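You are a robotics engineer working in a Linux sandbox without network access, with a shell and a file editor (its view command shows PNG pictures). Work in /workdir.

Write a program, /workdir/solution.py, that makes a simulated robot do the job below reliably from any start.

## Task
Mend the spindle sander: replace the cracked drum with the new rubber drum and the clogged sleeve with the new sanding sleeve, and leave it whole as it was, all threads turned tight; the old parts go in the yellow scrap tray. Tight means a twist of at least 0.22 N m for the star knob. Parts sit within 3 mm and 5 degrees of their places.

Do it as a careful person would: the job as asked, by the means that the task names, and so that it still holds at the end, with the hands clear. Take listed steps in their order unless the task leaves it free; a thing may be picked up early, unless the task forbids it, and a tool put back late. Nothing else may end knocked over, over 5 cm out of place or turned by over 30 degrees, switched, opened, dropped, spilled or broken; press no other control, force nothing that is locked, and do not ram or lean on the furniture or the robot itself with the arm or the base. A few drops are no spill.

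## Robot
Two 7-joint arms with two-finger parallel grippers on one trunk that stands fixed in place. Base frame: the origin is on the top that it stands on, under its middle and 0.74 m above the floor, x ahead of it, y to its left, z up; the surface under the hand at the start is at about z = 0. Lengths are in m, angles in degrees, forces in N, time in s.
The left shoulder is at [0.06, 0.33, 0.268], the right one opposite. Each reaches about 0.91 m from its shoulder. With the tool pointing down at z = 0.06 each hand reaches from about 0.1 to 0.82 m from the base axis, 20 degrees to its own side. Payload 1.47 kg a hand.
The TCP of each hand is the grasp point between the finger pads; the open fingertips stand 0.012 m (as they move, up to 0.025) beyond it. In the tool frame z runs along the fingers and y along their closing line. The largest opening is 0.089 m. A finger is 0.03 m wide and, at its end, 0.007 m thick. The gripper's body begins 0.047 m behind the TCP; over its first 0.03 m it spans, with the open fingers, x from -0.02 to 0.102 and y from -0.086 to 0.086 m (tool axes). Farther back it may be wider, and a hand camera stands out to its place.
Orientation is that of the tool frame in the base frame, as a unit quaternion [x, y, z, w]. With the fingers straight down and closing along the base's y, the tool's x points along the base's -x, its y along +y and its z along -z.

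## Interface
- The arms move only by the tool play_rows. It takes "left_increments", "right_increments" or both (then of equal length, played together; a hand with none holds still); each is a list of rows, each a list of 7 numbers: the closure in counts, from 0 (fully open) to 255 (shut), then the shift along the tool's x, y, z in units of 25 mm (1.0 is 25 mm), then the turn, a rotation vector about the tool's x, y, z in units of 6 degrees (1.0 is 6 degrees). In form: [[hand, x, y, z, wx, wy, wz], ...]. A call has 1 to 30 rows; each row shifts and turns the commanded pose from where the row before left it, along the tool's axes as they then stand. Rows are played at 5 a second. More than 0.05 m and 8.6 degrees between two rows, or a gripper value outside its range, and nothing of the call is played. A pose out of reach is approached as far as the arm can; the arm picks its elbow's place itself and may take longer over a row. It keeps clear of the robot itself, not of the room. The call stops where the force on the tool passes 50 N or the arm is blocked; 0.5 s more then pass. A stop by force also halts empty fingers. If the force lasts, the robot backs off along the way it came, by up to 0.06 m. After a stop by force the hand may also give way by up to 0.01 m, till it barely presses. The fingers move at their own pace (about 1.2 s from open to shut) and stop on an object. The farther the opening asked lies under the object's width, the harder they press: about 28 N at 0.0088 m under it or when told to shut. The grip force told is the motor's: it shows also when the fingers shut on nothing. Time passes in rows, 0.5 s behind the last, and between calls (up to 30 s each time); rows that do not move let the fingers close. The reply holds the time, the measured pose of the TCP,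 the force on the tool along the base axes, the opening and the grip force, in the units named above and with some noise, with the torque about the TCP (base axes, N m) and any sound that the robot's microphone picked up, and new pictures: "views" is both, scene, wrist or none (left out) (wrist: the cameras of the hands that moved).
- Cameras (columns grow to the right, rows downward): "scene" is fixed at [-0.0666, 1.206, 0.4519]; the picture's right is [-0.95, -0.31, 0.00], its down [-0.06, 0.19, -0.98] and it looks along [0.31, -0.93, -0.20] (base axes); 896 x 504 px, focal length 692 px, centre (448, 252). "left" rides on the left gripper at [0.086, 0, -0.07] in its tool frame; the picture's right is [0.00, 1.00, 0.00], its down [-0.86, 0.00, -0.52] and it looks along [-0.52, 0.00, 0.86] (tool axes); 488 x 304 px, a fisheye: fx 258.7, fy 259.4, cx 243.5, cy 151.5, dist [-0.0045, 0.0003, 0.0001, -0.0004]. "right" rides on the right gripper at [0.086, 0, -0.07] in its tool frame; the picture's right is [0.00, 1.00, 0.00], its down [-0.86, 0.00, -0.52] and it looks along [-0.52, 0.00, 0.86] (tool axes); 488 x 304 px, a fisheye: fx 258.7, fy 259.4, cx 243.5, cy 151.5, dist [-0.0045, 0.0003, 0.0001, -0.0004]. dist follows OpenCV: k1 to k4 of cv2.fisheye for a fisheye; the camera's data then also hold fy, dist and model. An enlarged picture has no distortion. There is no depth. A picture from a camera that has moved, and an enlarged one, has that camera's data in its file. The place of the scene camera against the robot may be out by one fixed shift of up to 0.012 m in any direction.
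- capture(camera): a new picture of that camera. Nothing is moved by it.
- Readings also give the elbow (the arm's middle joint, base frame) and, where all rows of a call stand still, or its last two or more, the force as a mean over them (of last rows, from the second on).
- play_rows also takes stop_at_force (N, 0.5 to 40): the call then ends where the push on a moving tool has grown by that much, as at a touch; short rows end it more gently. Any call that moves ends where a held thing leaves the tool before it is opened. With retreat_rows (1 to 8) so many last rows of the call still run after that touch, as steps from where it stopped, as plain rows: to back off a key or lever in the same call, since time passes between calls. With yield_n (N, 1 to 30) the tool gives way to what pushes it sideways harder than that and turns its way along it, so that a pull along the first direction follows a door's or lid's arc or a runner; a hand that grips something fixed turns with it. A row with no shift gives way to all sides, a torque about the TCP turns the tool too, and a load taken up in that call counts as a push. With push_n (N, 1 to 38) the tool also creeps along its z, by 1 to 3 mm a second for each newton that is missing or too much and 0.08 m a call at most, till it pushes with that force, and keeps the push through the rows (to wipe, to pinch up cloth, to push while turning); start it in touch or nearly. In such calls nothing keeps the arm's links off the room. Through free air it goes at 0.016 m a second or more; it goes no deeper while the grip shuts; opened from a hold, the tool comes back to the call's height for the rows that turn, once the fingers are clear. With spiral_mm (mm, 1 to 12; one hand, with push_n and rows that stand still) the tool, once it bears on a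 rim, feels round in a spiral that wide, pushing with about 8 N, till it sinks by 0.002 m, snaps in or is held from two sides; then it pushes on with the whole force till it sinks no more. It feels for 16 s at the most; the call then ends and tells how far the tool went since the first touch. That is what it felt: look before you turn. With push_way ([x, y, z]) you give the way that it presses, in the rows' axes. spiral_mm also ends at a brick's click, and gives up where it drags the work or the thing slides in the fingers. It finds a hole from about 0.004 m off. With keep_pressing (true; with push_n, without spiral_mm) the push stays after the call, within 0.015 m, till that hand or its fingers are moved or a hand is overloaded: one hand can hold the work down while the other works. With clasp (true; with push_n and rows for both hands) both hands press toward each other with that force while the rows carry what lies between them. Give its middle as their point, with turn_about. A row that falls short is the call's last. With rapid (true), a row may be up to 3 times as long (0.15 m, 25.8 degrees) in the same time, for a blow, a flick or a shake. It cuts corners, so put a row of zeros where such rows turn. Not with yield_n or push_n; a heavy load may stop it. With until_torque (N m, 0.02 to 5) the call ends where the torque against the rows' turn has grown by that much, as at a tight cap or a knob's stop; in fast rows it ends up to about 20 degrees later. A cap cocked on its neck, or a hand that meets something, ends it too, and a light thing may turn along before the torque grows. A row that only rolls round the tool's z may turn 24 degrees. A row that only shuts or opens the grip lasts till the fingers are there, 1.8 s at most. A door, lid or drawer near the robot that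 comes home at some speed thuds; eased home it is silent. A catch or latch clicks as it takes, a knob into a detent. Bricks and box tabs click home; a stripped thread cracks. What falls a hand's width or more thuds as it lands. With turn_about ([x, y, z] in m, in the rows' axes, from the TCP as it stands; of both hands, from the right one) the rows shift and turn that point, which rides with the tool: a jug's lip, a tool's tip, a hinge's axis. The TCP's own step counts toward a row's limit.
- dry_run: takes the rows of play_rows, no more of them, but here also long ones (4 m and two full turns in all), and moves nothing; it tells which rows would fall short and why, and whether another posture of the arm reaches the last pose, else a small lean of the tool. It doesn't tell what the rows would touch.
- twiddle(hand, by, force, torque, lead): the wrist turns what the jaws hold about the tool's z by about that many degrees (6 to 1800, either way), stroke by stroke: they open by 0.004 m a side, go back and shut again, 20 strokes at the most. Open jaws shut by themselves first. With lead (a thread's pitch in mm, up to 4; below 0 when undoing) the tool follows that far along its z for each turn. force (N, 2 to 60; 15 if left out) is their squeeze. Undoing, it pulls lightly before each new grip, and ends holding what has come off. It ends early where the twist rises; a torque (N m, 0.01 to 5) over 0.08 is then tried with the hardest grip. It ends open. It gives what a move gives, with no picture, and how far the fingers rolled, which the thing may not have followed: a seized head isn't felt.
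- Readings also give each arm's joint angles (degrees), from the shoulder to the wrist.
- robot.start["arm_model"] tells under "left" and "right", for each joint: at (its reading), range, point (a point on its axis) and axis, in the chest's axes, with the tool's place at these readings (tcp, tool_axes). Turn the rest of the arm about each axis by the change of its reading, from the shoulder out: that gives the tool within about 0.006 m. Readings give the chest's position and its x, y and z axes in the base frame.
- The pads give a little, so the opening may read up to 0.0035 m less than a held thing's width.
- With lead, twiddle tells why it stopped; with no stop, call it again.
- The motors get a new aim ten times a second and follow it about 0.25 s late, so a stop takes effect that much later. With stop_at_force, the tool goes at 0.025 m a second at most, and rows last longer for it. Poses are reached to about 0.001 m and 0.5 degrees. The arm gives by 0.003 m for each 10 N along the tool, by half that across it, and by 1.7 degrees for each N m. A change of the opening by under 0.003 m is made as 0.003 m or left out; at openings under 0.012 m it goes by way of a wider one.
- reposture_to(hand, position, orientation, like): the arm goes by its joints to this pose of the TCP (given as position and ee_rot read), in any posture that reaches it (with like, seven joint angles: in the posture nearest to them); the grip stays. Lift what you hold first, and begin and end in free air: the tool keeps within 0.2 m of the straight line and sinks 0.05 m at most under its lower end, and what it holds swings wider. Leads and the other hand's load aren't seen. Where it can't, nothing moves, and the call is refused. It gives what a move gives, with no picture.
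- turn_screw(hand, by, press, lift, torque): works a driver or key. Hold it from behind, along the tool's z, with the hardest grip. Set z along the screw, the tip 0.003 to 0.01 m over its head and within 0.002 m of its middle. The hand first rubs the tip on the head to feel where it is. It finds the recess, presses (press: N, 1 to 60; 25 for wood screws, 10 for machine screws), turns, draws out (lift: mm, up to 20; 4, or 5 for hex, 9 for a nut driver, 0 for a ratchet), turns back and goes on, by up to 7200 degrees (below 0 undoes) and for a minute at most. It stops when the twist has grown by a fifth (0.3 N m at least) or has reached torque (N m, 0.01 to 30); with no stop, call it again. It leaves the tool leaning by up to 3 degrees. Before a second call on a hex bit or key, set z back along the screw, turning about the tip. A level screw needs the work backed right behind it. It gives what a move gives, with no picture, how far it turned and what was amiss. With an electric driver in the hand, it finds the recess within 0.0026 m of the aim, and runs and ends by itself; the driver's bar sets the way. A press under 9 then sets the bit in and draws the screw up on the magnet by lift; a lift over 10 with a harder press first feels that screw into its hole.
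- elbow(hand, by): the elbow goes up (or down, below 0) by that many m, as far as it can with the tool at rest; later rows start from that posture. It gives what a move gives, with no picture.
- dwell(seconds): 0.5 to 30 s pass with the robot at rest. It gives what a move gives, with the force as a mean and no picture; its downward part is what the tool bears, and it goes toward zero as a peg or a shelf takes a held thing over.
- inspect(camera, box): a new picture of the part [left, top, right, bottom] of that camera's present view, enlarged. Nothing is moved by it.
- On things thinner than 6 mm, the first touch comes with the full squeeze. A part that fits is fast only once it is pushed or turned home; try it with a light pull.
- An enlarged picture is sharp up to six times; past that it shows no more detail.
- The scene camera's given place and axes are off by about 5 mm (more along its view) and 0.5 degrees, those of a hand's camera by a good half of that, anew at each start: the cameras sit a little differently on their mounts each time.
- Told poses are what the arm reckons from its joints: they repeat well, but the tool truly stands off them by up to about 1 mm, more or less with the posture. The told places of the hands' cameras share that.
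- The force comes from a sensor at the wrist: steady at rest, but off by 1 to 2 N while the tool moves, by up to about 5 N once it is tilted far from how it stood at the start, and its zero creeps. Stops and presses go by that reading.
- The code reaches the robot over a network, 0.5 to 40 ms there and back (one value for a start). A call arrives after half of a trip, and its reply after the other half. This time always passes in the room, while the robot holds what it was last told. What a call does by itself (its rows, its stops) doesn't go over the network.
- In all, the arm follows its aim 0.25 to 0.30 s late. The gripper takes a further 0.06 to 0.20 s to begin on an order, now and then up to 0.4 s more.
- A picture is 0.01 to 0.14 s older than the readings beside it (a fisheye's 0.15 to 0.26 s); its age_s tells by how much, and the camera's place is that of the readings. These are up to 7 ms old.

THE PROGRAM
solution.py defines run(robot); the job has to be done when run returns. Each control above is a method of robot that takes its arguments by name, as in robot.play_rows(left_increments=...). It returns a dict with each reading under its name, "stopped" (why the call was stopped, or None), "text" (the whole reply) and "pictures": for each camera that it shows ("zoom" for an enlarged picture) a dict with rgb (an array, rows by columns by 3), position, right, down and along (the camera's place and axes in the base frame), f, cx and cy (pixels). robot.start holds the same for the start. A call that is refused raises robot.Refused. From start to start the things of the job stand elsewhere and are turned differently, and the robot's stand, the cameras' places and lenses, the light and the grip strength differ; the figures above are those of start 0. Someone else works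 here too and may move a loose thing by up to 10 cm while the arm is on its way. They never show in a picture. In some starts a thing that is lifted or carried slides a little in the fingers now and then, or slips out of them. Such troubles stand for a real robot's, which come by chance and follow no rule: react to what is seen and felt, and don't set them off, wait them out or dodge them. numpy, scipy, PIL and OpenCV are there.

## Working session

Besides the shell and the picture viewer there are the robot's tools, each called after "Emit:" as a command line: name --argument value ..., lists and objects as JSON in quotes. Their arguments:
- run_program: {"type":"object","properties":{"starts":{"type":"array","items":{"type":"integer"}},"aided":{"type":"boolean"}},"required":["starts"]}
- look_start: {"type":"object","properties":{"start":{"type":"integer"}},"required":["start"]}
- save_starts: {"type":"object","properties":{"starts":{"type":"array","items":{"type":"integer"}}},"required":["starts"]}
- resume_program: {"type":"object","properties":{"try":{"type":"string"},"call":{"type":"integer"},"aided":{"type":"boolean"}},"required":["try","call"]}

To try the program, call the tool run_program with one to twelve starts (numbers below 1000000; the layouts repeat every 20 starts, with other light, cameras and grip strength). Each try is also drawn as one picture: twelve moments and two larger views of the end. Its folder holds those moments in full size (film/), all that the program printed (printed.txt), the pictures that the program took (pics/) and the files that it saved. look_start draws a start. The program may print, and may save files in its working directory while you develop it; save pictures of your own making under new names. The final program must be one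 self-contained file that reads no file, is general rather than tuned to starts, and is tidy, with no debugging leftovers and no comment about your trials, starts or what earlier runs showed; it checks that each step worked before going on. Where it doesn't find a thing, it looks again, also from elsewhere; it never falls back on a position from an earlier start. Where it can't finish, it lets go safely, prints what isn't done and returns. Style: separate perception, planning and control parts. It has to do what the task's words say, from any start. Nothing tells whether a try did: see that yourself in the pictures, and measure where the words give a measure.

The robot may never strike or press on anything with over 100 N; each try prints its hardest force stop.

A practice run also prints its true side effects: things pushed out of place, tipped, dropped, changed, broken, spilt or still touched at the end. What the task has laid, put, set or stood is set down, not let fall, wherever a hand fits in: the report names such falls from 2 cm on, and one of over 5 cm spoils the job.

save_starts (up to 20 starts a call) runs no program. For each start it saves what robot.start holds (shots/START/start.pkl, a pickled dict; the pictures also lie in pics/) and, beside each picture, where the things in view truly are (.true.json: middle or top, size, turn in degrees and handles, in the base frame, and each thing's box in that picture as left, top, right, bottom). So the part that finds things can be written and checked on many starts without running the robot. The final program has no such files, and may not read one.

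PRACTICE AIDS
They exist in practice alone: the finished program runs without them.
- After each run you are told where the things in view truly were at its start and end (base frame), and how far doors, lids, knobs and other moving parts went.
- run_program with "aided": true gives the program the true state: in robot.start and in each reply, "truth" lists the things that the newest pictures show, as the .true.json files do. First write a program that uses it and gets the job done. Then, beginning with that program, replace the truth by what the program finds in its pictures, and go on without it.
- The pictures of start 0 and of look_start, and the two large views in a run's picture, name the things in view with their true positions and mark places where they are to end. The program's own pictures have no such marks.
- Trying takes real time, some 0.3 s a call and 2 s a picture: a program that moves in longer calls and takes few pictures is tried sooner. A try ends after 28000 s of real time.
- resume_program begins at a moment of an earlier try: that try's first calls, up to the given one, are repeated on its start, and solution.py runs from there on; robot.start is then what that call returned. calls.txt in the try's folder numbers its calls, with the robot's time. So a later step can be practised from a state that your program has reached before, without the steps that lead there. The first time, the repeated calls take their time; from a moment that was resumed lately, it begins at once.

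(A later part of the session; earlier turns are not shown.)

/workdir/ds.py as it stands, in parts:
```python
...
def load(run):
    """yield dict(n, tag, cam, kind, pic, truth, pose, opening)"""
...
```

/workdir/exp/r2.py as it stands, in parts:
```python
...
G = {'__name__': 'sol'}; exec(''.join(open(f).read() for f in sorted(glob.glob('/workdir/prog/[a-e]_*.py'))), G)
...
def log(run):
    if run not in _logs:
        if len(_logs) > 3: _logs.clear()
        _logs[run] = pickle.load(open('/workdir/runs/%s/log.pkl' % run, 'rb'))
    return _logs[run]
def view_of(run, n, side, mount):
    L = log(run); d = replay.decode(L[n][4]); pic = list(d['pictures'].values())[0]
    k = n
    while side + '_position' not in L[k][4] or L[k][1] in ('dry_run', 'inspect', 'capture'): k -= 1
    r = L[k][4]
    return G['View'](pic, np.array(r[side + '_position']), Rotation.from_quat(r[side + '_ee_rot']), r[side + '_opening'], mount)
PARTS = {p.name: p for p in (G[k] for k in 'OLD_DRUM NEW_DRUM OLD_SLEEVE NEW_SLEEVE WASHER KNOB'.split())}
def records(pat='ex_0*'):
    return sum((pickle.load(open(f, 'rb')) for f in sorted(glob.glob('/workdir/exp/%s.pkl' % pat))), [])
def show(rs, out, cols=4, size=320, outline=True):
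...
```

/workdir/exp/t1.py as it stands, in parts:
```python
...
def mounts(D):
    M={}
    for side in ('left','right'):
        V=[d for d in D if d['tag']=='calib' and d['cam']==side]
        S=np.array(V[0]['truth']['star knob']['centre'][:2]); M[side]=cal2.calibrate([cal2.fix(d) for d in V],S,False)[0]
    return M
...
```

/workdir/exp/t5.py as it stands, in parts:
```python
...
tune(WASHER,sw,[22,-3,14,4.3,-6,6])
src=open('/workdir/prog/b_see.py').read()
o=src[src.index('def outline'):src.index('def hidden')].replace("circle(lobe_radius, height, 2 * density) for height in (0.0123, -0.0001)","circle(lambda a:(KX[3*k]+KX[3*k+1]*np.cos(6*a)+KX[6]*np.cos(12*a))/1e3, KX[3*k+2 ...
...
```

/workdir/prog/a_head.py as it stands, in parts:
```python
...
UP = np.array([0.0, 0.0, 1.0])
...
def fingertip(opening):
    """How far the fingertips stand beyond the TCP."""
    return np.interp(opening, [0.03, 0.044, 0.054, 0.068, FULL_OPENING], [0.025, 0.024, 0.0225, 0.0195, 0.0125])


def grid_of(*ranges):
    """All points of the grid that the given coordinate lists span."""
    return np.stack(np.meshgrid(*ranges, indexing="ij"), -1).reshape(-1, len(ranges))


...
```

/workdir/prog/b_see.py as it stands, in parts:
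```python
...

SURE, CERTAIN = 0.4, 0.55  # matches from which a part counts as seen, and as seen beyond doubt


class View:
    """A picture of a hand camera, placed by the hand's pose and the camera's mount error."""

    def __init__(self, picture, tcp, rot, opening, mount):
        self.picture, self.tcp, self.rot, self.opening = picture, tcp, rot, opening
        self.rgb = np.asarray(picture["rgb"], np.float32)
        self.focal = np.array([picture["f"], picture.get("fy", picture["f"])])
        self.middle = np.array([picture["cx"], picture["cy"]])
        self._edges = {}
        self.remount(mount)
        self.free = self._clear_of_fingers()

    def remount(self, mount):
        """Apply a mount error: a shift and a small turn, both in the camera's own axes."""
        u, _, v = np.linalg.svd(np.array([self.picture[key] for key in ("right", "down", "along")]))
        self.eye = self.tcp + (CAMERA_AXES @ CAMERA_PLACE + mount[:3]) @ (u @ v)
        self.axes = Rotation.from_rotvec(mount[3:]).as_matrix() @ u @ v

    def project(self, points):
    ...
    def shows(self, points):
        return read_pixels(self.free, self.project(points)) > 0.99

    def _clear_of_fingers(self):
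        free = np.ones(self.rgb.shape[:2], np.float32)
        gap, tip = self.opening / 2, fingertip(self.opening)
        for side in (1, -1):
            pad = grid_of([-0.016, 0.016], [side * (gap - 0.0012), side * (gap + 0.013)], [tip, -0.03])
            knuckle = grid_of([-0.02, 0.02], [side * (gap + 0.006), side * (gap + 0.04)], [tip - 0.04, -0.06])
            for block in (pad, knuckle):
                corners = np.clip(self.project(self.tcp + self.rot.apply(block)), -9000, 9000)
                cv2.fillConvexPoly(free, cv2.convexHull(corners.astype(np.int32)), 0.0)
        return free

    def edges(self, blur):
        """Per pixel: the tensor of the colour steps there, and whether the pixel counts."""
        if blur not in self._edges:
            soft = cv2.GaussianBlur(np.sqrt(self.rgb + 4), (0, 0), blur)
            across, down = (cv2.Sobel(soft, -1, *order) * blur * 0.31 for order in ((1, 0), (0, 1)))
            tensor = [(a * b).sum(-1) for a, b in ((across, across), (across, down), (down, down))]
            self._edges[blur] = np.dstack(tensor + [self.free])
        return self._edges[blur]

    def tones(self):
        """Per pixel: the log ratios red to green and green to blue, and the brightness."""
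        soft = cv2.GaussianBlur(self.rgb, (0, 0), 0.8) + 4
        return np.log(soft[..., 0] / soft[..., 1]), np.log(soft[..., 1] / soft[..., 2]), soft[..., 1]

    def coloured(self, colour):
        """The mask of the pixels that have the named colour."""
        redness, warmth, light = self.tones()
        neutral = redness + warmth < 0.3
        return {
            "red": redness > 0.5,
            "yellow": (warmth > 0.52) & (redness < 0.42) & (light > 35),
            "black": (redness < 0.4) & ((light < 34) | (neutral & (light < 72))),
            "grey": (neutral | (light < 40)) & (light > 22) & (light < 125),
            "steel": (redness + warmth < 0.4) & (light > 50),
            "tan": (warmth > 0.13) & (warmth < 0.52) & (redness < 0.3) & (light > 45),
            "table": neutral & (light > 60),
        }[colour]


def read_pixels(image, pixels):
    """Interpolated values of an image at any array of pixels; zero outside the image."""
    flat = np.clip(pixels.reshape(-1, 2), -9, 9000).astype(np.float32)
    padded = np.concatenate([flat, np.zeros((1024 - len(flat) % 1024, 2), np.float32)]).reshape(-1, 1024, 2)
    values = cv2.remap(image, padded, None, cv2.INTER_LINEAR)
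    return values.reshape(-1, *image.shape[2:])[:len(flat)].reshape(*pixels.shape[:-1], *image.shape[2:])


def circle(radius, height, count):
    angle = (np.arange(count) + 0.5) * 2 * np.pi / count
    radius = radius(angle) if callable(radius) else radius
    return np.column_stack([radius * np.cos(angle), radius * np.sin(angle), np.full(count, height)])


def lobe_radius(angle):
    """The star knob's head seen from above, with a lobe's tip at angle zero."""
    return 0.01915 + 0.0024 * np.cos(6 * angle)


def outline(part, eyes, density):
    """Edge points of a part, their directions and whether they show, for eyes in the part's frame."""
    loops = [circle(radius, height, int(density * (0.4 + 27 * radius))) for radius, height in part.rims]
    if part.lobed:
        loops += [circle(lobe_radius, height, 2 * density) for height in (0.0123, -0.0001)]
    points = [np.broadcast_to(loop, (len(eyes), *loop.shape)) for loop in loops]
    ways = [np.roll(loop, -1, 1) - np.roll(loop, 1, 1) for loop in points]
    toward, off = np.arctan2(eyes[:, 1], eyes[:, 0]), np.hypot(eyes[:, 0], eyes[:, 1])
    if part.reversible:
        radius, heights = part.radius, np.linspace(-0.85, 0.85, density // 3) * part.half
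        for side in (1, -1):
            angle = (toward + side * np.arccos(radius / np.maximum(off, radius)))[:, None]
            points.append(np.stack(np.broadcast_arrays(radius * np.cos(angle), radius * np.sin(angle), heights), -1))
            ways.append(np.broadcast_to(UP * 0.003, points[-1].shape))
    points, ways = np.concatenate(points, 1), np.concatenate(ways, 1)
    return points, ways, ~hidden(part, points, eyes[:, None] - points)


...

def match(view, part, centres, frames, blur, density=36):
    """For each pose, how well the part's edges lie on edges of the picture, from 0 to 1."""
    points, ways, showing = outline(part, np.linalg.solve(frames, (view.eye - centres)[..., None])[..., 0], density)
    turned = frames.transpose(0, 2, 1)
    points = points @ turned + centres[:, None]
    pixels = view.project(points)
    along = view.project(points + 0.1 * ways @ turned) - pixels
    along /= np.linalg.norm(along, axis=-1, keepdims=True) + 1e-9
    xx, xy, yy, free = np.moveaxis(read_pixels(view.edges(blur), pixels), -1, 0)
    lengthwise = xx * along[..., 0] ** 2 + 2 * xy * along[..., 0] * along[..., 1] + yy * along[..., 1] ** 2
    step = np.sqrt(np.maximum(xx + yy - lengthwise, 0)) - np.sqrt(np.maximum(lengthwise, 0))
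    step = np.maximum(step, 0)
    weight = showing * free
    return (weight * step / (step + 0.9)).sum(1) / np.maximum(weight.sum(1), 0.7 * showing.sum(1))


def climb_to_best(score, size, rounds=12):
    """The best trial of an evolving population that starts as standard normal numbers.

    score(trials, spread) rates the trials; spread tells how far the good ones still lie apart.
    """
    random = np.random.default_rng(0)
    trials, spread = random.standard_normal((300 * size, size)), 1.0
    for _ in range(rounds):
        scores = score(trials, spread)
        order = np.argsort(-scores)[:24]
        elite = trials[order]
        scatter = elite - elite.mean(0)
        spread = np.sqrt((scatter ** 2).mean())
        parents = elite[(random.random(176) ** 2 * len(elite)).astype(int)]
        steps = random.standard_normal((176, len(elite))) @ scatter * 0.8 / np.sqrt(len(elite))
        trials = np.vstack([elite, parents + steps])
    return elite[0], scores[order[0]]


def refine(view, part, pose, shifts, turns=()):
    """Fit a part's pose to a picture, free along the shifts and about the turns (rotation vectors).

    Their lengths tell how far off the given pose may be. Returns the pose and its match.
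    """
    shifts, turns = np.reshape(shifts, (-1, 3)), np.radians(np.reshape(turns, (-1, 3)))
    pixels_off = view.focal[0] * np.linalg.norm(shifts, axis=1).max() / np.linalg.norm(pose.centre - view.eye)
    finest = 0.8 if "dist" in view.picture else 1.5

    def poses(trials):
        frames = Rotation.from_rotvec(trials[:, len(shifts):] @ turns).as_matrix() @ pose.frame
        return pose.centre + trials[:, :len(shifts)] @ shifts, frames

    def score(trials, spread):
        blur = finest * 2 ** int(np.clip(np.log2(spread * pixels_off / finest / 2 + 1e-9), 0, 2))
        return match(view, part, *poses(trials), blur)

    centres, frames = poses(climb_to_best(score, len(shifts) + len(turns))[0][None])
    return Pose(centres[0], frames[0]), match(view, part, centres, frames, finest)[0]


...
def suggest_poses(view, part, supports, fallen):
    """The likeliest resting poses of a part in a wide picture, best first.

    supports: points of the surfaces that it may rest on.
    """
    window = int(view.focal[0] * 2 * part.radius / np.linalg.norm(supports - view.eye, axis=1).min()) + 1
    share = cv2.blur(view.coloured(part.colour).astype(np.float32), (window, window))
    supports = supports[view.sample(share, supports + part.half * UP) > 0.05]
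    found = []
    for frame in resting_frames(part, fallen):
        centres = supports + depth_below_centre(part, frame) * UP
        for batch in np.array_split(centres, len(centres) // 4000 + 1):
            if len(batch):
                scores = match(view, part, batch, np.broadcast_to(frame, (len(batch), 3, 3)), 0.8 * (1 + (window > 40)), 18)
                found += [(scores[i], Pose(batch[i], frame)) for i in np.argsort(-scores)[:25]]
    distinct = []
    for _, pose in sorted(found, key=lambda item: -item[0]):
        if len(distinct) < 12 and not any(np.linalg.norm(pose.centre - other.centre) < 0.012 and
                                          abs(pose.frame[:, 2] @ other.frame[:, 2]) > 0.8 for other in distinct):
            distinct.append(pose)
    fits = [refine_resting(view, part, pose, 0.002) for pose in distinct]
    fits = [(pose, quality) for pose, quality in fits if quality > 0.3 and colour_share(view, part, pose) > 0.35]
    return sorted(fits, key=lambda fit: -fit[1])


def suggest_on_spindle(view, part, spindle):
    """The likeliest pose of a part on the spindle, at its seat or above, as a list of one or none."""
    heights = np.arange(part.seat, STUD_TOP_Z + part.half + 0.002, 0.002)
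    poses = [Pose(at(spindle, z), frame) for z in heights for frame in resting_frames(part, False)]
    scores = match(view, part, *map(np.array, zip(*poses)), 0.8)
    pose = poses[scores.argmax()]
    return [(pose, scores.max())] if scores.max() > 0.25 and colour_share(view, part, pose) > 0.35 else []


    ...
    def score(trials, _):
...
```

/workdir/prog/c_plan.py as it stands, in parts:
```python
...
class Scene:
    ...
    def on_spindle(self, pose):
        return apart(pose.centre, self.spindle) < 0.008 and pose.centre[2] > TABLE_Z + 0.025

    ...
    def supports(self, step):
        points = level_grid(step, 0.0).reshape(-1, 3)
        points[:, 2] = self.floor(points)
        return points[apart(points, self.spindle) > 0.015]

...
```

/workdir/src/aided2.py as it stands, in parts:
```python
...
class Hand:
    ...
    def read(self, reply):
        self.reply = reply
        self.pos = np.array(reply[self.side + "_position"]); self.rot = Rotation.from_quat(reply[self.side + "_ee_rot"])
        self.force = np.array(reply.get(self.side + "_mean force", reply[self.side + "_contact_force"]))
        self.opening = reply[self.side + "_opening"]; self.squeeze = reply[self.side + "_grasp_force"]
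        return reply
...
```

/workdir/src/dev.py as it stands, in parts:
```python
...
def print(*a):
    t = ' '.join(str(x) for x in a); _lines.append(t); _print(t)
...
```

```bash
cd /workdir; python3 - <<'EOF'
s = open('prog/b_see.py').read()
old = s[s.index('    def edges(self, blur):'):s.index('    def tones(self):')]
s = s.replace(old, '''    def edges(self, blur):
        """Per pixel: the tensor of the colour steps there, in units of the grain, and whether the pixel counts."""
        if blur not in self._edges:
            soft = cv2.GaussianBlur(np.sqrt(self.rgb + 4), (0, 0), blur)
            across, down = (cv2.Sobel(soft, -1, *order) * blur * 0.31 for order in ((1, 0), (0, 1)))
            tensor = np.dstack([(a * b).sum(-1) for a, b in ((across, across), (across, down), (down, down))])
            grain = np.sqrt(np.percentile(tensor[..., 0] + tensor[..., 2], 25)) + GRAIN0
            self._edges[blur] = np.dstack([tensor / np.float32(grain) ** 2, self.free])
        return self._edges[blur]

''')
s = s.replace("ways.append(np.broadcast_to(UP * 0.003, points[-1].shape))", "ways.append(np.broadcast_to(UP * 2 * (heights[1] - heights[0]), points[-1].shape))")
old = s[s.index('def match(view'):s.index('def climb_to_best')]
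s = s.replace(old, '''def edge_steps(view, part, centres, frames, blur, density):
    """For each pose and each piece of the part's outline: the picture's step across it and its direction.

    Also returns the pieces' lengths in the picture, and whether nothing else hides them.
    """
    points, ways, showing = outline(part, np.linalg.solve(frames, (view.eye - centres)[..., None])[..., 0], density)
    turned = frames.transpose(0, 2, 1)
    points = points @ turned + centres[:, None]
    pixels = view.project(points)
    along = view.project(points + 0.1 * ways @ turned) - pixels
    length = np.linalg.norm(along, axis=-1) + 1e-9
    x, y = along[..., 0] / length, along[..., 1] / length
    xx, xy, yy, free = np.moveaxis(read_pixels(view.edges(blur), pixels), -1, 0)
    lengthwise = xx * x ** 2 + 2 * xy * x * y + yy * y ** 2
    step = np.sqrt(np.maximum(xx + yy - lengthwise, 0)) - KAPPA * np.sqrt(np.maximum(lengthwise, 0))
    return np.maximum(step, 0), pixels, length * showing, free


def match(view, part, centres, frames, blur, density=36):
    """For each pose, how well the part's edges lie on edges of the picture, from 0 to 1."""
    step, _, length, free = edge_steps(view, part, centres, frames, blur, density)
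    return (length * free * step / (step + CFIT)).sum(1) / np.maximum((length * free).sum(1), 0.7 * length.sum(1))


''')
s = s.replace("class View:", "GRAIN0, KAPPA, CFIT = 0.03, 1.0, 6.0\n\n\nclass View:", 1)
s = s.replace('''        scores = score(trials, spread)
''', '''        scores = np.where(np.abs(trials).max(1) < 3.5, score(trials, spread), -1.0)
''')
open('prog/b_see.py', 'w').write(s)
EOF
cat > exp/r4.py <<'EOF'
# true fits and cross-part false fits; stores the edge steps for later scoring
from r2 import *
import sys
half = int(sys.argv[1])
R = [r for r in records() if r['cal'] or r['err'] > 25]
runs = sorted({r['run'] for r in R})[half::2]
out = []; rng = np.random.default_rng(half)
def keep(v, part, pose, kind, r, err):
    d = dict(run=r['run'], n=r['n'], side=r['side'], mount=r['mount'], part=part.name, kind=kind, err=err, fit=tuple(pose), on=r['on'], c=G['colour_share'](v, part, pose), q=0, seen=r['part'])
    for blur in (1.5, 2.5):
        for kappa in (1.0, 2.0):
            G['KAPPA'] = kappa
            d[blur, kappa] = [a[0] for a in G['edge_steps'](v, part, pose.centre[None], pose.frame[None], blur, 72)]
    G['KAPPA'] = 1.0
    d['mid'] = v.project(pose.centre)
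    out.append(d)
for r in R:
    if r['run'] not in runs: continue
    v = view_of(r['run'], r['n'], r['side'], r['mount']); part = PARTS[r['part']]; guess = G['Pose'](*r['guess'])
    truth = log(r['run'])[r['n']][5]
    def error(p, pose):
        t = truth.get(p.name)
        if not t: return 999
        e = np.linalg.norm(pose.centre - t['centre']) * 1000
        return e + (100 if abs(G['tilt_of'](p, pose) - (min(t['tilt'], 180 - t['tilt']) if p.reversible else t['tilt'])) > 20 else 0)
    fit = G['refine_on_spindle'](v, part, guess, r['cal'])[0] if r['on'] else G['refine_resting'](v, part, guess, r['off'])[0]
    e = error(part, fit); keep(v, part, fit, 'true' if e < 8 else 'false', r, e)
    # other parts at the same place, and the same part beside it
    if rng.random() < 0.6:
        for other in rng.choice(list(PARTS.values()), 2, replace=False):
            if r['on']:
                g = G['upright'](G['at'](guess.centre, other.seat + rng.choice([0, 0, 0.008, 0.02])))
                fit = G['refine_on_spindle'](v, other, g, True)[0]; kind = 'spindle'
            else:
                floor = guess.centre[2] - G['depth_below_centre'](part, guess.frame)
                fr = G['resting_frames'](other, rng.random() < 0.4); fr = fr[rng.integers(len(fr))]
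                g = G['Pose'](G['at'](guess.centre[:2] + rng.normal(0, 0.008, 2), floor + G['depth_below_centre'](other, fr)), fr)
                fit = G['refine_resting'](v, other, g, 0.005)[0]; kind = 'cross'
            e = error(other, fit)
            if e > 8: keep(v, other, fit, kind, r, e)
pickle.dump(out, open('/workdir/exp/fits%d.pkl' % half, 'wb'))
EOF
cd exp; time (python3 r4.py 0 & python3 r4.py 1; wait)
```

```text
real	1m8.013s
user	2m7.848s
sys	0m1.575s
```

```bash
cd /workdir/exp; cat > r5.py <<'EOF'
import pickle, numpy as np
F = sum((pickle.load(open('/workdir/exp/fits%d.pkl' % h, 'rb')) for h in (0, 1)), [])
def q_mean(d, key, c):
    step, px, length, free = d[key]
    return (length * free * step / (step + c)).sum() / max((length * free).sum(), 0.7 * length.sum())
def q_sect(d, key, c, n=8, low=4):
    step, px, length, free = d[key]
    ang = (np.arctan2(*(px - d['mid']).T) / (2 * np.pi) % 1 * n).astype(int) % n
    w = length * free
    m = np.bincount(ang, w * step / (step + c), n) / np.maximum(np.maximum(np.bincount(ang, w, n), 0.5 * np.bincount(ang, length, n)), 1e-9)
    return np.sort(m)[:low].mean()
if __name__ == '__main__':
    print({k: sum(d['kind'] == k for d in F) for k in ('true', 'false', 'cross', 'spindle')})
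    for part in sorted({d['part'] for d in F}):
        for on in (0, 1): print(part, on, 'err', np.round(np.percentile([d['err'] for d in F if d['kind'] == 'true' and d['part'] == part and d['on'] == on], [50, 90, 100]), 1), end=' | ')
        print()
    for f in (q_mean, q_sect):
        for key in ((1.5, 1.0), (1.5, 2.0), (2.5, 1.0), (2.5, 2.0)):
            for c in (0.5, 1.5, 4):
                q = np.array([f(d, key, c) for d in F]); kind = np.array([d['kind'] for d in F]); col = np.array([d['c'] for d in F]) > 0.3
                t = np.sort(q[kind == 'true'])
                print(f.__name__, key, c, 'true', np.round(t[[0, 1, 3, 10, len(t) // 2]], 2), *['%s %s n>t1 %d' % (k, np.round(np.percentile(q[(kind == k) & col], [50, 90, 100]), 2), (q[(kind == k) & col] > t[1]).sum()) for k in ('false', 'cross', 'spindle')])
EOF
python3 r5.py
```

```text
{'true': 328, 'false': 125, 'cross': 314, 'spindle': 126}
clamp washer 0 err [0.4 1.  1.5] | clamp washer 1 err [1.  1.7 2.2] | 
clogged sleeve 0 err [0.8 1.3 2. ] | clogged sleeve 1 err [1.  1.4 1.7] | 
cracked drum 0 err [0.7 1.5 4.7] | cracked drum 1 err [0.8 1.5 1.7] | 
new rubber drum 0 err [0.6 1.1 1.3] | new rubber drum 1 err [0.8 1.8 2.5] | 
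new sanding sleeve 0 err [0.8 1.3 1.4] | new sanding sleeve 1 err [0.9 1.2 1.2] | 
star knob 0 err [0.8 1.4 1.7] | star knob 1 err [1.  1.6 1.9] | 
q_mean (1.5, 1.0) 0.5 true [0.72 0.74 0.74 0.77 0.88] false [0.57 0.75 0.8 ] n>t1 14 cross [0.47 0.68 0.95] n>t1 10 spindle [0.46 0.77 0.84] n>t1 7
q_mean (1.5, 1.0) 1.5 true [0.6  0.6  0.63 0.66 0.81] false [0.48 0.67 0.74] n>t1 26 cross [0.37 0.59 0.89] n>t1 12 spindle [0.36 0.69 0.78] n>t1 7
q_mean (1.5, 1.0) 4 true [0.45 0.47 0.49 0.52 0.71] false [0.39 0.54 0.65] n>t1 34 cross [0.28 0.47 0.79] n>t1 15 spindle [0.26 0.58 0.69] n>t1 7
q_mean (1.5, 2.0) 0.5 true [0.62 0.62 0.64 0.68 0.82] false [0.42 0.65 0.75] n>t1 15 cross [0.32 0.57 0.92] n>t1 11 spindle [0.31 0.66 0.75] n>t1 7
q_mean (1.5, 2.0) 1.5 true [0.51 0.52 0.55 0.59 0.76] false [0.36 0.56 0.69] n>t1 21 cross [0.26 0.49 0.87] n>t1 11 spindle [0.25 0.6  0.7 ] n>t1 7
q_mean (1.5, 2.0) 4 true [0.39 0.41 0.43 0.47 0.66] false [0.3  0.47 0.61] n>t1 23 cross [0.2  0.4  0.77] n>t1 11 spindle [0.19 0.51 0.62] n>t1 7
q_mean (2.5, 1.0) 0.5 true [0.71 0.74 0.75 0.77 0.88] false [0.62 0.78 0.83] n>t1 23 cross [0.5  0.73 0.95] n>t1 12 spindle [0.51 0.76 0.8 ] n>t1 7
q_mean (2.5, 1.0) 1.5 true [0.59 0.62 0.63 0.67 0.82] false [0.52 0.71 0.77] n>t1 33 cross [0.41 0.63 0.91] n>t1 14 spindle [0.42 0.68 0.75] n>t1 7
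q_mean (2.5, 1.0) 4 true [0.45 0.47 0.48 0.52 0.72] false [0.43 0.61 0.68] n>t1 43 cross [0.32 0.51 0.82] n>t1 18 spindle [0.32 0.59 0.66] n>t1 10
q_mean (2.5, 2.0) 0.5 true [0.6  0.64 0.64 0.68 0.82] false [0.48 0.68 0.77] n>t1 18 cross [0.35 0.58 0.93] n>t1 11 spindle [0.35 0.65 0.71] n>t1 7
q_mean (2.5, 2.0) 1.5 true [0.51 0.53 0.54 0.6  0.76] false [0.41 0.6  0.72] n>t1 23 cross [0.3  0.53 0.89] n>t1 11 spindle [0.29 0.6  0.66] n>t1 7
q_mean (2.5, 2.0) 4 true [0.4  0.41 0.42 0.48 0.68] false [0.34 0.51 0.64] n>t1 36 cross [0.23 0.44 0.81] n>t1 16 spindle [0.23 0.52 0.58] n>t1 8
q_sect (1.5, 1.0) 0.5 true [0.52 0.6  0.61 0.63 0.82] false [0.37 0.63 0.71] n>t1 20 cross [0.27 0.57 0.94] n>t1 11 spindle [0.32 0.73 0.79] n>t1 7
q_sect (1.5, 1.0) 1.5 true [0.39 0.44 0.48 0.52 0.73] false [0.27 0.54 0.64] n>t1 32 cross [0.18 0.46 0.84] n>t1 16 spindle [0.23 0.63 0.71] n>t1 8
q_sect (1.5, 1.0) 4 true [0.28 0.29 0.34 0.38 0.6 ] false [0.18 0.44 0.57] n>t1 34 cross [0.1  0.34 0.73] n>t1 17 spindle [0.15 0.5  0.62] n>t1 10
q_sect (1.5, 2.0) 0.5 true [0.4  0.47 0.49 0.53 0.73] false [0.18 0.49 0.64] n>t1 16 cross [0.12 0.39 0.89] n>t1 10 spindle [0.16 0.58 0.72] n>t1 6
q_sect (1.5, 2.0) 1.5 true [0.31 0.34 0.4  0.44 0.65] false [0.13 0.4  0.59] n>t1 27 cross [0.08 0.32 0.82] n>t1 12 spindle [0.11 0.5  0.65] n>t1 8
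q_sect (1.5, 2.0) 4 true [0.22 0.22 0.29 0.32 0.54] false [0.09 0.32 0.53] n>t1 28 cross [0.05 0.23 0.69] n>t1 13 spindle [0.08 0.4  0.54] n>t1 9
q_sect (2.5, 1.0) 0.5 true [0.54 0.61 0.63 0.65 0.82] false [0.4  0.69 0.75] n>t1 25 cross [0.31 0.6  0.94] n>t1 12 spindle [0.38 0.7  0.75] n>t1 7
q_sect (2.5, 1.0) 1.5 true [0.44 0.51 0.51 0.53 0.74] false [0.29 0.6  0.67] n>t1 24 cross [0.2  0.51 0.87] n>t1 13 spindle [0.27 0.61 0.67] n>t1 6
q_sect (2.5, 1.0) 4 true [0.33 0.34 0.38 0.39 0.62] false [0.21 0.48 0.6 ] n>t1 31 cross [0.13 0.39 0.77] n>t1 16 spindle [0.18 0.5  0.58] n>t1 10
q_sect (2.5, 2.0) 0.5 true [0.46 0.5  0.52 0.55 0.73] false [0.2  0.52 0.66] n>t1 12 cross [0.15 0.4  0.9 ] n>t1 10 spindle [0.19 0.59 0.66] n>t1 6
q_sect (2.5, 2.0) 1.5 true [0.37 0.41 0.43 0.46 0.65] false [0.15 0.43 0.62] n>t1 15 cross [0.1  0.34 0.84] n>t1 10 spindle [0.15 0.51 0.59] n>t1 6
q_sect (2.5, 2.0) 4 true [0.28 0.28 0.31 0.34 0.54] false [0.11 0.33 0.55] n>t1 24 cross [0.06 0.25 0.74] n>t1 11 spindle [0.11 0.42 0.5 ] n>t1 10
```

```bash
cd /workdir/exp; cat > r6.py <<'EOF'
from r2 import *
from r5 import F, q_mean
for d in F: d['q'] = q_mean(d, (1.5, 2.0), 0.5)
bad = sorted([d for d in F if d['kind'] != 'true' and d['c'] > 0.3 and not (d['kind'] == 'false' and d['err'] < 25)], key=lambda d: -d['q'])[:30]
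good = sorted([d for d in F if d['kind'] == 'true'], key=lambda d: d['q'])[:6]
show(bad + good, '/workdir/exp/o.png', 6, 230)
EOF
python3 r6.py
```

```text
(no output)
```

View /workdir/exp/o.png

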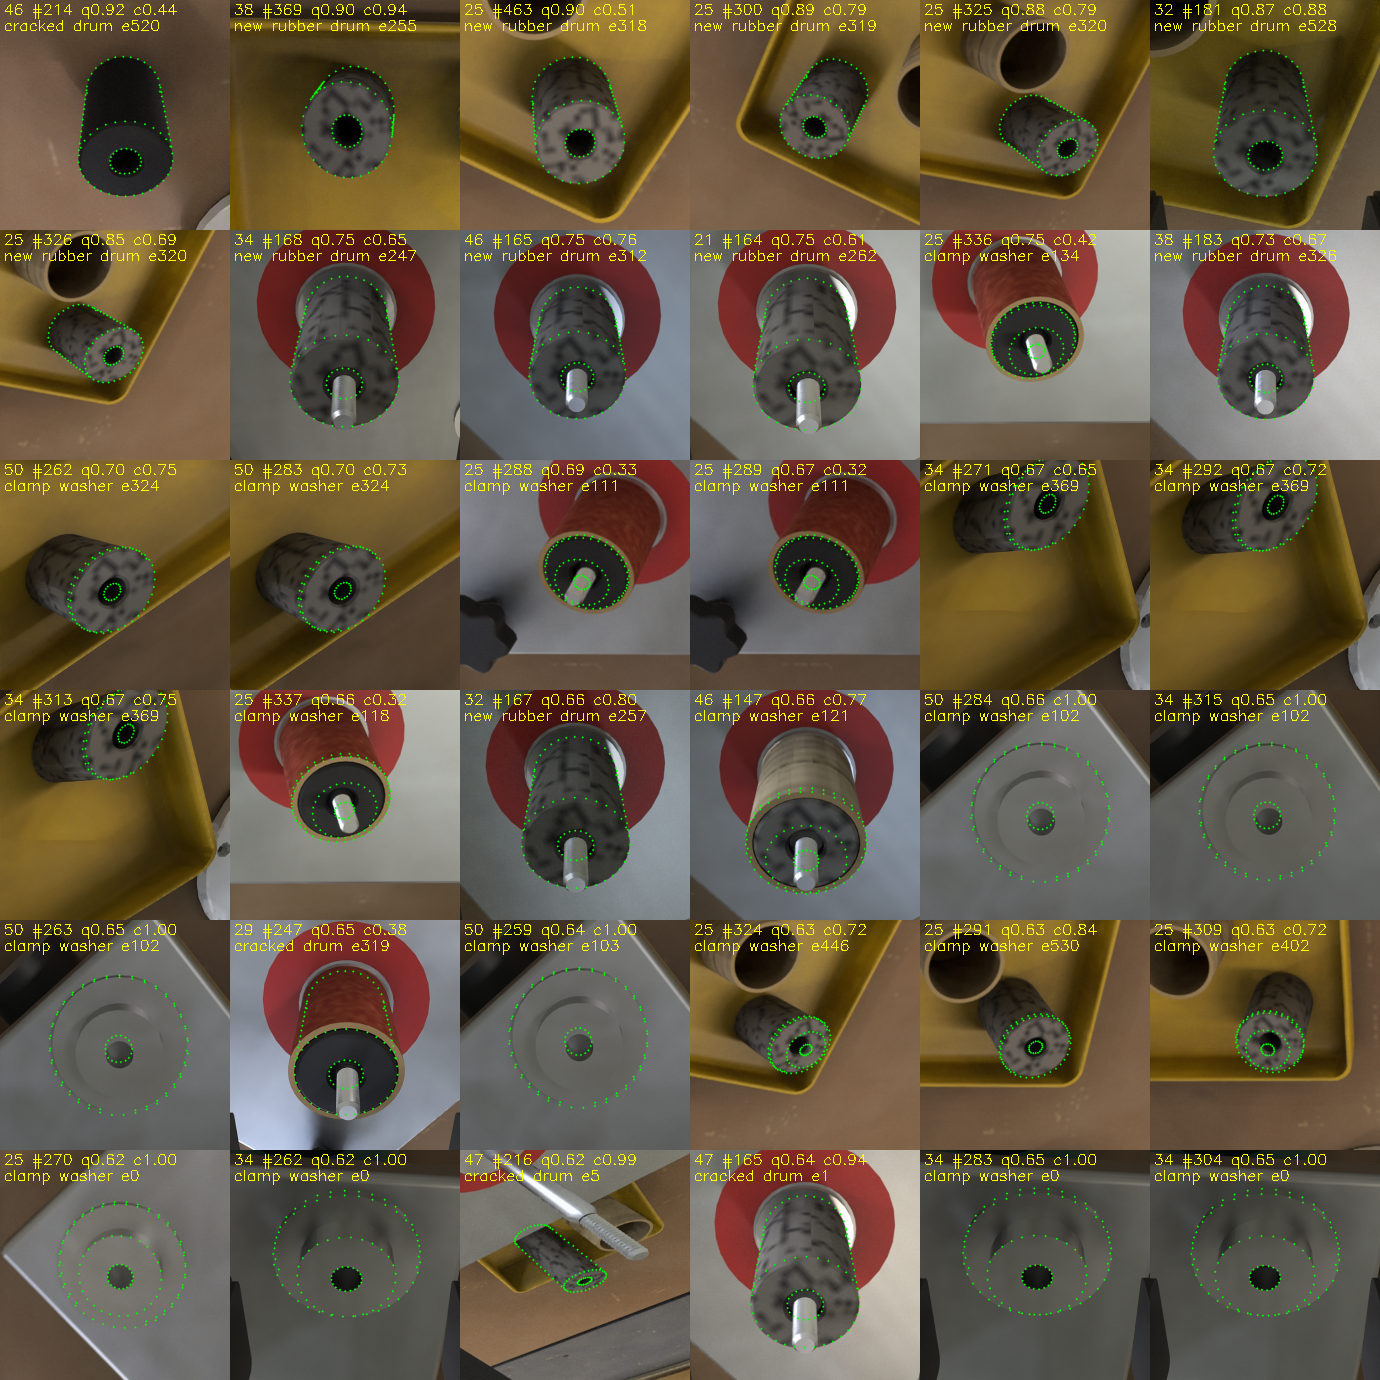

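```bash
cd /workdir; python3 - <<'EOF'
s = open('prog/b_see.py').read()
s = s.replace("GRAIN0, KAPPA, CFIT = 0.03, 1.0, 6.0\n\n\nclass View:", "class View:").replace(" + GRAIN0", " + 0.03")
s = s.replace('''SURE, CERTAIN = 0.4, 0.55  # matches from which a part counts as seen, and as seen beyond doubt
''', '''SURE, CERTAIN = 0.55, 0.75  # matches from which a part counts as seen, and as seen beyond doubt
FAINT, PLAIN, BOLD = 0.5, 2.0, 6.0  # strengths of an edge, in units of the picture's grain
''')
old = s[s.index('def edge_steps(view'):s.index('def climb_to_best')]
s = s.replace(old, '''def match(view, part, centres, frames, blur, strength, density=36):
    """For each pose, the share of the part's outline that lies on edges; one of the given strength counts half."""
    points, ways, showing = outline(part, np.linalg.solve(frames, (view.eye - centres)[..., None])[..., 0], density)
    turned = frames.transpose(0, 2, 1)
    points = points @ turned + centres[:, None]
    pixels = view.project(points)
    along = view.project(points + 0.1 * ways @ turned) - pixels
    length = np.linalg.norm(along, axis=-1) + 1e-9
    x, y = along[..., 0] / length, along[..., 1] / length
    xx, xy, yy, free = np.moveaxis(read_pixels(view.edges(blur), pixels), -1, 0)
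    lengthwise = np.maximum(xx * x ** 2 + 2 * xy * x * y + yy * y ** 2, 0)
    step = np.maximum(np.sqrt(np.maximum(xx + yy - lengthwise, 0)) - 2 * np.sqrt(lengthwise), 0)
    weight = length * showing * free
    return (weight * step / (step + strength)).sum(1) / np.maximum(weight.sum(1), 0.7 * (length * showing).sum(1))


''')
s = s.replace("return match(view, part, *poses(trials), blur)", "return match(view, part, *poses(trials), blur, BOLD)")
s = s.replace("match(view, part, centres, frames, finest)[0]", "match(view, part, centres, frames, finest, FAINT)[0]")
s = s.replace('''                scores = match(view, part, batch, np.broadcast_to(frame, (len(batch), 3, 3)), 0.8 * (1 + (window > 40)), 18)
''', '''                scores = match(view, part, batch, np.broadcast_to(frame, (len(batch), 3, 3)), blur, PLAIN, 18)
''').replace('''    found = []
    for frame in resting''', '''    found, blur = [], 1.6 if window > 40 else 0.8
    for frame in resting''')
s = s.replace("zip(*poses)), 0.8)", "zip(*poses)), 0.8, PLAIN)")
old = s[s.index('    def _clear_of_fingers(self):'):s.index('    def edges(self, blur):')]
s = s.replace(old, '''    def cover(self, bodies):
        """Disregard the pixels that show the given convex bodies, each a set of points."""
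        self._edges = {}
        for body in bodies:
            ahead = body[(body - self.eye) @ self.axes[2] > 0.005]
            if len(ahead):
                corners = np.clip(self.project(ahead), -9000, 9000).astype(np.int32)
                cv2.fillConvexPoly(self.free, cv2.convexHull(corners), 0.0)

    def _fingers(self):
        gap, tip = self.opening / 2, fingertip(self.opening)
        for side in (1, -1):
            pad = grid_of([-0.016, 0.016], [side * (gap - 0.0012), side * (gap + 0.013)], [tip, -0.03])
            knuckle = grid_of([-0.02, 0.02], [side * (gap + 0.006), side * (gap + 0.04)], [tip - 0.04, -0.06])
            yield from (self.tcp + self.rot.apply(block) for block in (pad, knuckle))

''')
s = s.replace('''        self._edges = {}
        self.remount(mount)
        self.free = self._clear_of_fingers()
''', '''        self.free = np.ones(self.rgb.shape[:2], np.float32)
        self.remount(mount)
        self.cover(self._fingers())
''')
s = s.replace('''            "grey": (neutral | (light < 40)) & (light > 22) & (light < 125),''', '''            "grey": ((redness < 0.2) & (warmth < 0.5) & (light < 150)) | (light < 40),''')
s = s.replace('''def lobe_radius(angle):''', '''def hull(part, pose, spare=0.0):
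    """Points that span a part."""
    rims = [circle(radius + spare, height, 16) for radius, low, high in part.barrels for height in (low - spare, high + spare)]
    return pose.centre + np.vstack(rims) @ pose.frame.T


def lobe_radius(angle):''')
open('prog/b_see.py', 'w').write(s)
EOF
cat > exp/r7.py <<'EOF'
# wide search benchmark
from r2 import *
import sys, time
half = int(sys.argv[1]); variants = [float(x) for x in sys.argv[2:]]
R = records(); runs = sorted({r['run'] for r in R})[half::2]
NAMES = list(PARTS); out = []
def tpose(t):
    return G['upright'](t['centre'], t['yaw'])
for run in runs:
    L = log(run); mounts = {r['side']: r['mount'] for r in R if r['run'] == run}
    seen = {}
    for n, name, kw, tag, d, tr in L:
        for k, t in tr.items(): seen.setdefault(k, t)
    last = None; count = 0
    for n, name, kw, tag, d, tr in L:
        if name != 'capture' or n < 100: continue
        side = kw['camera']; v0 = view_of(run, n, side, mounts.get(side, np.zeros(6)))
        key = tuple(np.round(v0.tcp, 2)) + tuple(np.round(v0.rot.as_quat(), 1))
        if key == last: continue
        last = key
        sc = G['Scene'](); sc.spindle = np.array(seen['star knob']['centre'][:2]); sc.table = G['Box'](sc.spindle, 0.0, G['TABLE_HALF']); sc.tray = G['Box'](sc.spindle + [0.005, -0.255], 0.0, G['TRAY_HALF'])
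        poses = {PARTS[k]: tpose(tr.get(k, seen.get(k))) for k in NAMES if k in seen and (k in tr or 'new' in k)}
        for part, pose in poses.items():
            if sc.on_spindle(pose) or abs(pose.centre[2] - part.half - sc.floor(pose.centre)) > 0.003: continue
            if part.name not in ('clamp washer',) and (n + len(part.name)) % 3: continue
            v = view_of(run, n, side, mounts.get(side, np.zeros(6)))
            v.cover([G['hull'](p, q, 0.002) for p, q in poses.items() if p is not part])
            if not v.shows(G['hull'](part, pose)).mean() > 0.9: continue
            dist = np.linalg.norm(v.eye - pose.centre)
            if dist > 0.45: continue
            res = []
            for var in variants:
                G['PLAIN'] = var
                fits = G['suggest_poses'](v, part, sc.supports(0.004), False)
                e = [np.linalg.norm(p.centre - pose.centre) for p, q in fits]
                rank = next((i for i, x in enumerate(e) if x < 0.01), -1)
                res.append((rank, fits[rank][1] if rank >= 0 else 0, max([q for (p, q), x in zip(fits, e) if x > 0.02], default=0)))
            out.append((run, n, part.name, dist, res))
pickle.dump(out, open('/workdir/exp/wide%d.pkl' % half, 'wb'))
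EOF
cat > exp/r8.py <<'EOF'
import pickle, numpy as np
W = sum((pickle.load(open('/workdir/exp/wide%d.pkl' % h, 'rb')) for h in (0, 1)), [])
for part in sorted({w[2] for w in W}):
    ws = [w for w in W if w[2] == part]
    for k in range(len(ws[0][4])):
        a = np.array([w[4][k] for w in ws]); ok = a[:, 0] >= 0
        print(part, k, 'n', len(a), 'first', (a[:, 0] == 0).sum(), 'top3', (ok & (a[:, 0] < 3)).sum(), 'missed', (~ok).sum(), 'q', np.round(np.percentile(a[ok, 1], [0, 10, 50]), 2), 'false', np.round(np.percentile(a[:, 2], [50, 90, 100]), 2))
print([(w[0][9:], w[1], w[2][:9], round(w[3], 2)) for w in W if w[4][0][0] != 0])
EOF
cd exp; time (python3 r7.py 0 0.7 2 6 & python3 r7.py 1 0.7 2 6; wait); python3 r8.py
```

```text
clamp washer 0 n 37 first 29 top3 31 missed 2 q [0.54 0.55 0.78] false [0.6  0.69 0.74]
clamp washer 1 n 37 first 28 top3 31 missed 4 q [0.54 0.55 0.78] false [0.59 0.68 0.74]
clamp washer 2 n 37 first 28 top3 28 missed 9 q [0.55 0.62 0.79] false [0.59 0.68 0.74]
clogged sleeve 0 n 15 first 11 top3 11 missed 4 q [0.83 0.86 0.89] false [0.4  0.46 0.54]
clogged sleeve 1 n 15 first 11 top3 11 missed 4 q [0.83 0.86 0.89] false [0.4  0.46 0.54]
clogged sleeve 2 n 15 first 11 top3 11 missed 4 q [0.83 0.86 0.89] false [0.4  0.46 0.54]
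cracked drum 0 n 9 first 9 top3 9 missed 0 q [0.73 0.75 0.8 ] false [0.48 0.53 0.61]
cracked drum 1 n 9 first 9 top3 9 missed 0 q [0.73 0.75 0.8 ] false [0.48 0.53 0.61]
cracked drum 2 n 9 first 9 top3 9 missed 0 q [0.73 0.75 0.8 ] false [0.48 0.53 0.61]
new rubber drum 0 n 5 first 5 top3 5 missed 0 q [0.79 0.84 0.92] false [0.41 0.44 0.46]
new rubber drum 1 n 5 first 5 top3 5 missed 0 q [0.79 0.84 0.92] false [0.41 0.44 0.46]
new rubber drum 2 n 5 first 5 top3 5 missed 0 q [0.79 0.84 0.92] false [0.41 0.44 0.46]
new sanding sleeve 0 n 6 first 5 top3 5 missed 1 q [0.76 0.81 0.89] false [0.67 0.71 0.73]
new sanding sleeve 1 n 6 first 5 top3 5 missed 1 q [0.76 0.81 0.89] false [0.67 0.71 0.73]
new sanding sleeve 2 n 6 first 5 top3 5 missed 1 q [0.76 0.81 0.89] false [0.67 0.71 0.73]
star knob 0 n 15 first 15 top3 15 missed 0 q [0.73 0.76 0.78] false [0.51 0.68 0.69]
star knob 1 n 15 first 15 top3 15 missed 0 q [0.73 0.76 0.78] false [0.51 0.68 0.69]
star knob 2 n 15 first 15 top3 15 missed 0 q [0.73 0.76 0.78] false [0.51 0.68 0.69]
[('21', 186, 'clamp was', np.float64(0.33)), ('23', 188, 'clamp was', np.float64(0.33)), ('34', 190, 'clogged s', np.float64(0.42)), ('34', 190, 'clamp was', np.float64(0.33)), ('34', 193, 'clogged s', np.float64(0.44)), ('34', 415, 'clogged s', np.float64(0.36)), ('38', 207, 'new sandi', np.float64(0.43)), ('47', 197, 'clamp was', np.float64(0.32)), ('25', 260, 'clamp was', np.float64(0.3)), ('25', 278, 'clamp was', np.float64(0.31)), ('25', 344, 'clamp was', np.float64(0.4)), ('37', 175, 'clogged s', np.float64(0.15)), ('37', 189, 'clamp was', np.float64(0.31))]
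real	4m27.343s
user	7m43.478s
sys	0m6.029s
```

```bash
cd /workdir/exp; cat > r9.py <<'EOF'
from r2 import *
R = records(); ims = []
G['PLAIN'] = 0.7
for s, n, name in [('21', 186, 'clamp washer'), ('34', 190, 'clogged sleeve'), ('34', 415, 'clogged sleeve'), ('38', 207, 'new sanding sleeve'), ('47', 197, 'clamp washer'), ('25', 260, 'clamp washer'), ('25', 344, 'clamp washer'), ('37', 175, 'clogged sleeve')]:
    run = '015_start' + s; L = log(run); side = L[n][2]['camera']; mounts = {r['side']: r['mount'] for r in R if r['run'] == run}
    v = view_of(run, n, side, mounts.get(side, np.zeros(6))); tr = L[n][5]; part = PARTS[name]
    sc = G['Scene'](); sc.spindle = np.array(L[40][5]['star knob']['centre'][:2]); sc.table = G['Box'](sc.spindle, 0.0, G['TABLE_HALF']); sc.tray = G['Box'](sc.spindle + [0.005, -0.255], 0.0, G['TRAY_HALF'])
    poses = {PARTS[k]: G['upright'](tr[k]['centre'], tr[k]['yaw']) for k in PARTS if k in tr}
    v.cover([G['hull'](p, q, 0.002) for p, q in poses.items() if p is not part])
    fits = G['suggest_poses'](v, part, sc.supports(0.004), False)
    p, q = G['refine_resting'](v, part, poses[part], 0.002)
    print(s, n, name, 'true q %.2f c %.2f' % (q, G['colour_share'](v, part, p)), [(np.round(f[0].centre, 2).tolist(), round(f[1], 2)) for f in fits[:4]])
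    im = np.clip(v.rgb * 1.4, 0, 255).astype(np.uint8)
    for k, (f, q) in enumerate(fits[:4]):
        c = v.project(f.centre).astype(int); cv2.circle(im, tuple(map(int, c)), 16, (255, 0, 255), 1); cv2.putText(im, str(k), tuple(map(int, c + 10)), 0, 0.4, (255, 255, 0))
    cv2.circle(im, tuple(map(int, v.project(poses[part].centre))), 26, (0, 255, 0), 1)
    ims.append(im)
ims.append(ims[0] * 0)
cv2.imwrite('/workdir/exp/o.png', np.vstack([np.hstack(ims[i:i + 3]) for i in (0, 3, 6)])[..., ::-1])
EOF
python3 r9.py
```

```text
21 186 clamp washer true q 0.57 c 1.00 [([0.61, -0.06, 0.01], np.float64(0.68)), ([0.22, 0.06, 0.01], np.float64(0.57)), ([0.21, 0.02, 0.11], np.float64(0.55)), ([-0.03, 0.37, 0.01], np.float64(0.49))]
34 190 clogged sleeve true q 0.77 c 0.20 [([0.57, 0.13, 0.03], np.float64(0.43)), ([0.57, 0.13, 0.03], np.float64(0.41)), ([0.59, 0.13, 0.03], np.float64(0.38)), ([-0.0, 0.31, 0.03], np.float64(0.38))]
34 415 clogged sleeve true q 0.95 c 0.14 [([0.06, -0.49, 0.03], np.float64(0.4))]
38 207 new sanding sleeve true q 0.68 c 0.19 [([0.25, -0.08, 0.13], np.float64(0.65)), ([0.56, -0.51, 0.03], np.float64(0.46)), ([0.61, -0.36, 0.03], np.float64(0.44)), ([0.26, -0.09, 0.13], np.float64(0.42))]
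47 197 clamp washer true q 0.57 c 1.00 [([0.21, 0.06, 0.01], np.float64(0.55)), ([0.64, -0.03, 0.01], np.float64(0.53)), ([0.1, 0.54, 0.01], np.float64(0.52)), ([0.29, 0.54, 0.01], np.float64(0.49))]
25 260 clamp washer true q 0.55 c 1.00 [([0.64, -0.35, 0.01], np.float64(0.64)), ([0.6, -0.07, 0.01], np.float64(0.59)), ([0.68, -0.19, 0.01], np.float64(0.58)), ([0.64, -0.35, 0.01], np.float64(0.57))]
25 344 clamp washer true q 0.53 c 1.00 [([0.56, 0.03, 0.01], np.float64(0.74)), ([0.61, -0.02, 0.01], np.float64(0.61)), ([0.66, -0.24, 0.01], np.float64(0.6)), ([0.69, -0.09, 0.01], np.float64(0.55))]
37 175 clogged sleeve true q 0.94 c 0.00 [([-0.03, -0.28, 0.03], np.float64(0.54)), ([-0.02, -0.28, 0.03], np.float64(0.45)), ([-0.03, -0.27, 0.03], np.float64(0.39)), ([0.31, -0.18, 0.03], np.float64(0.32))]
```

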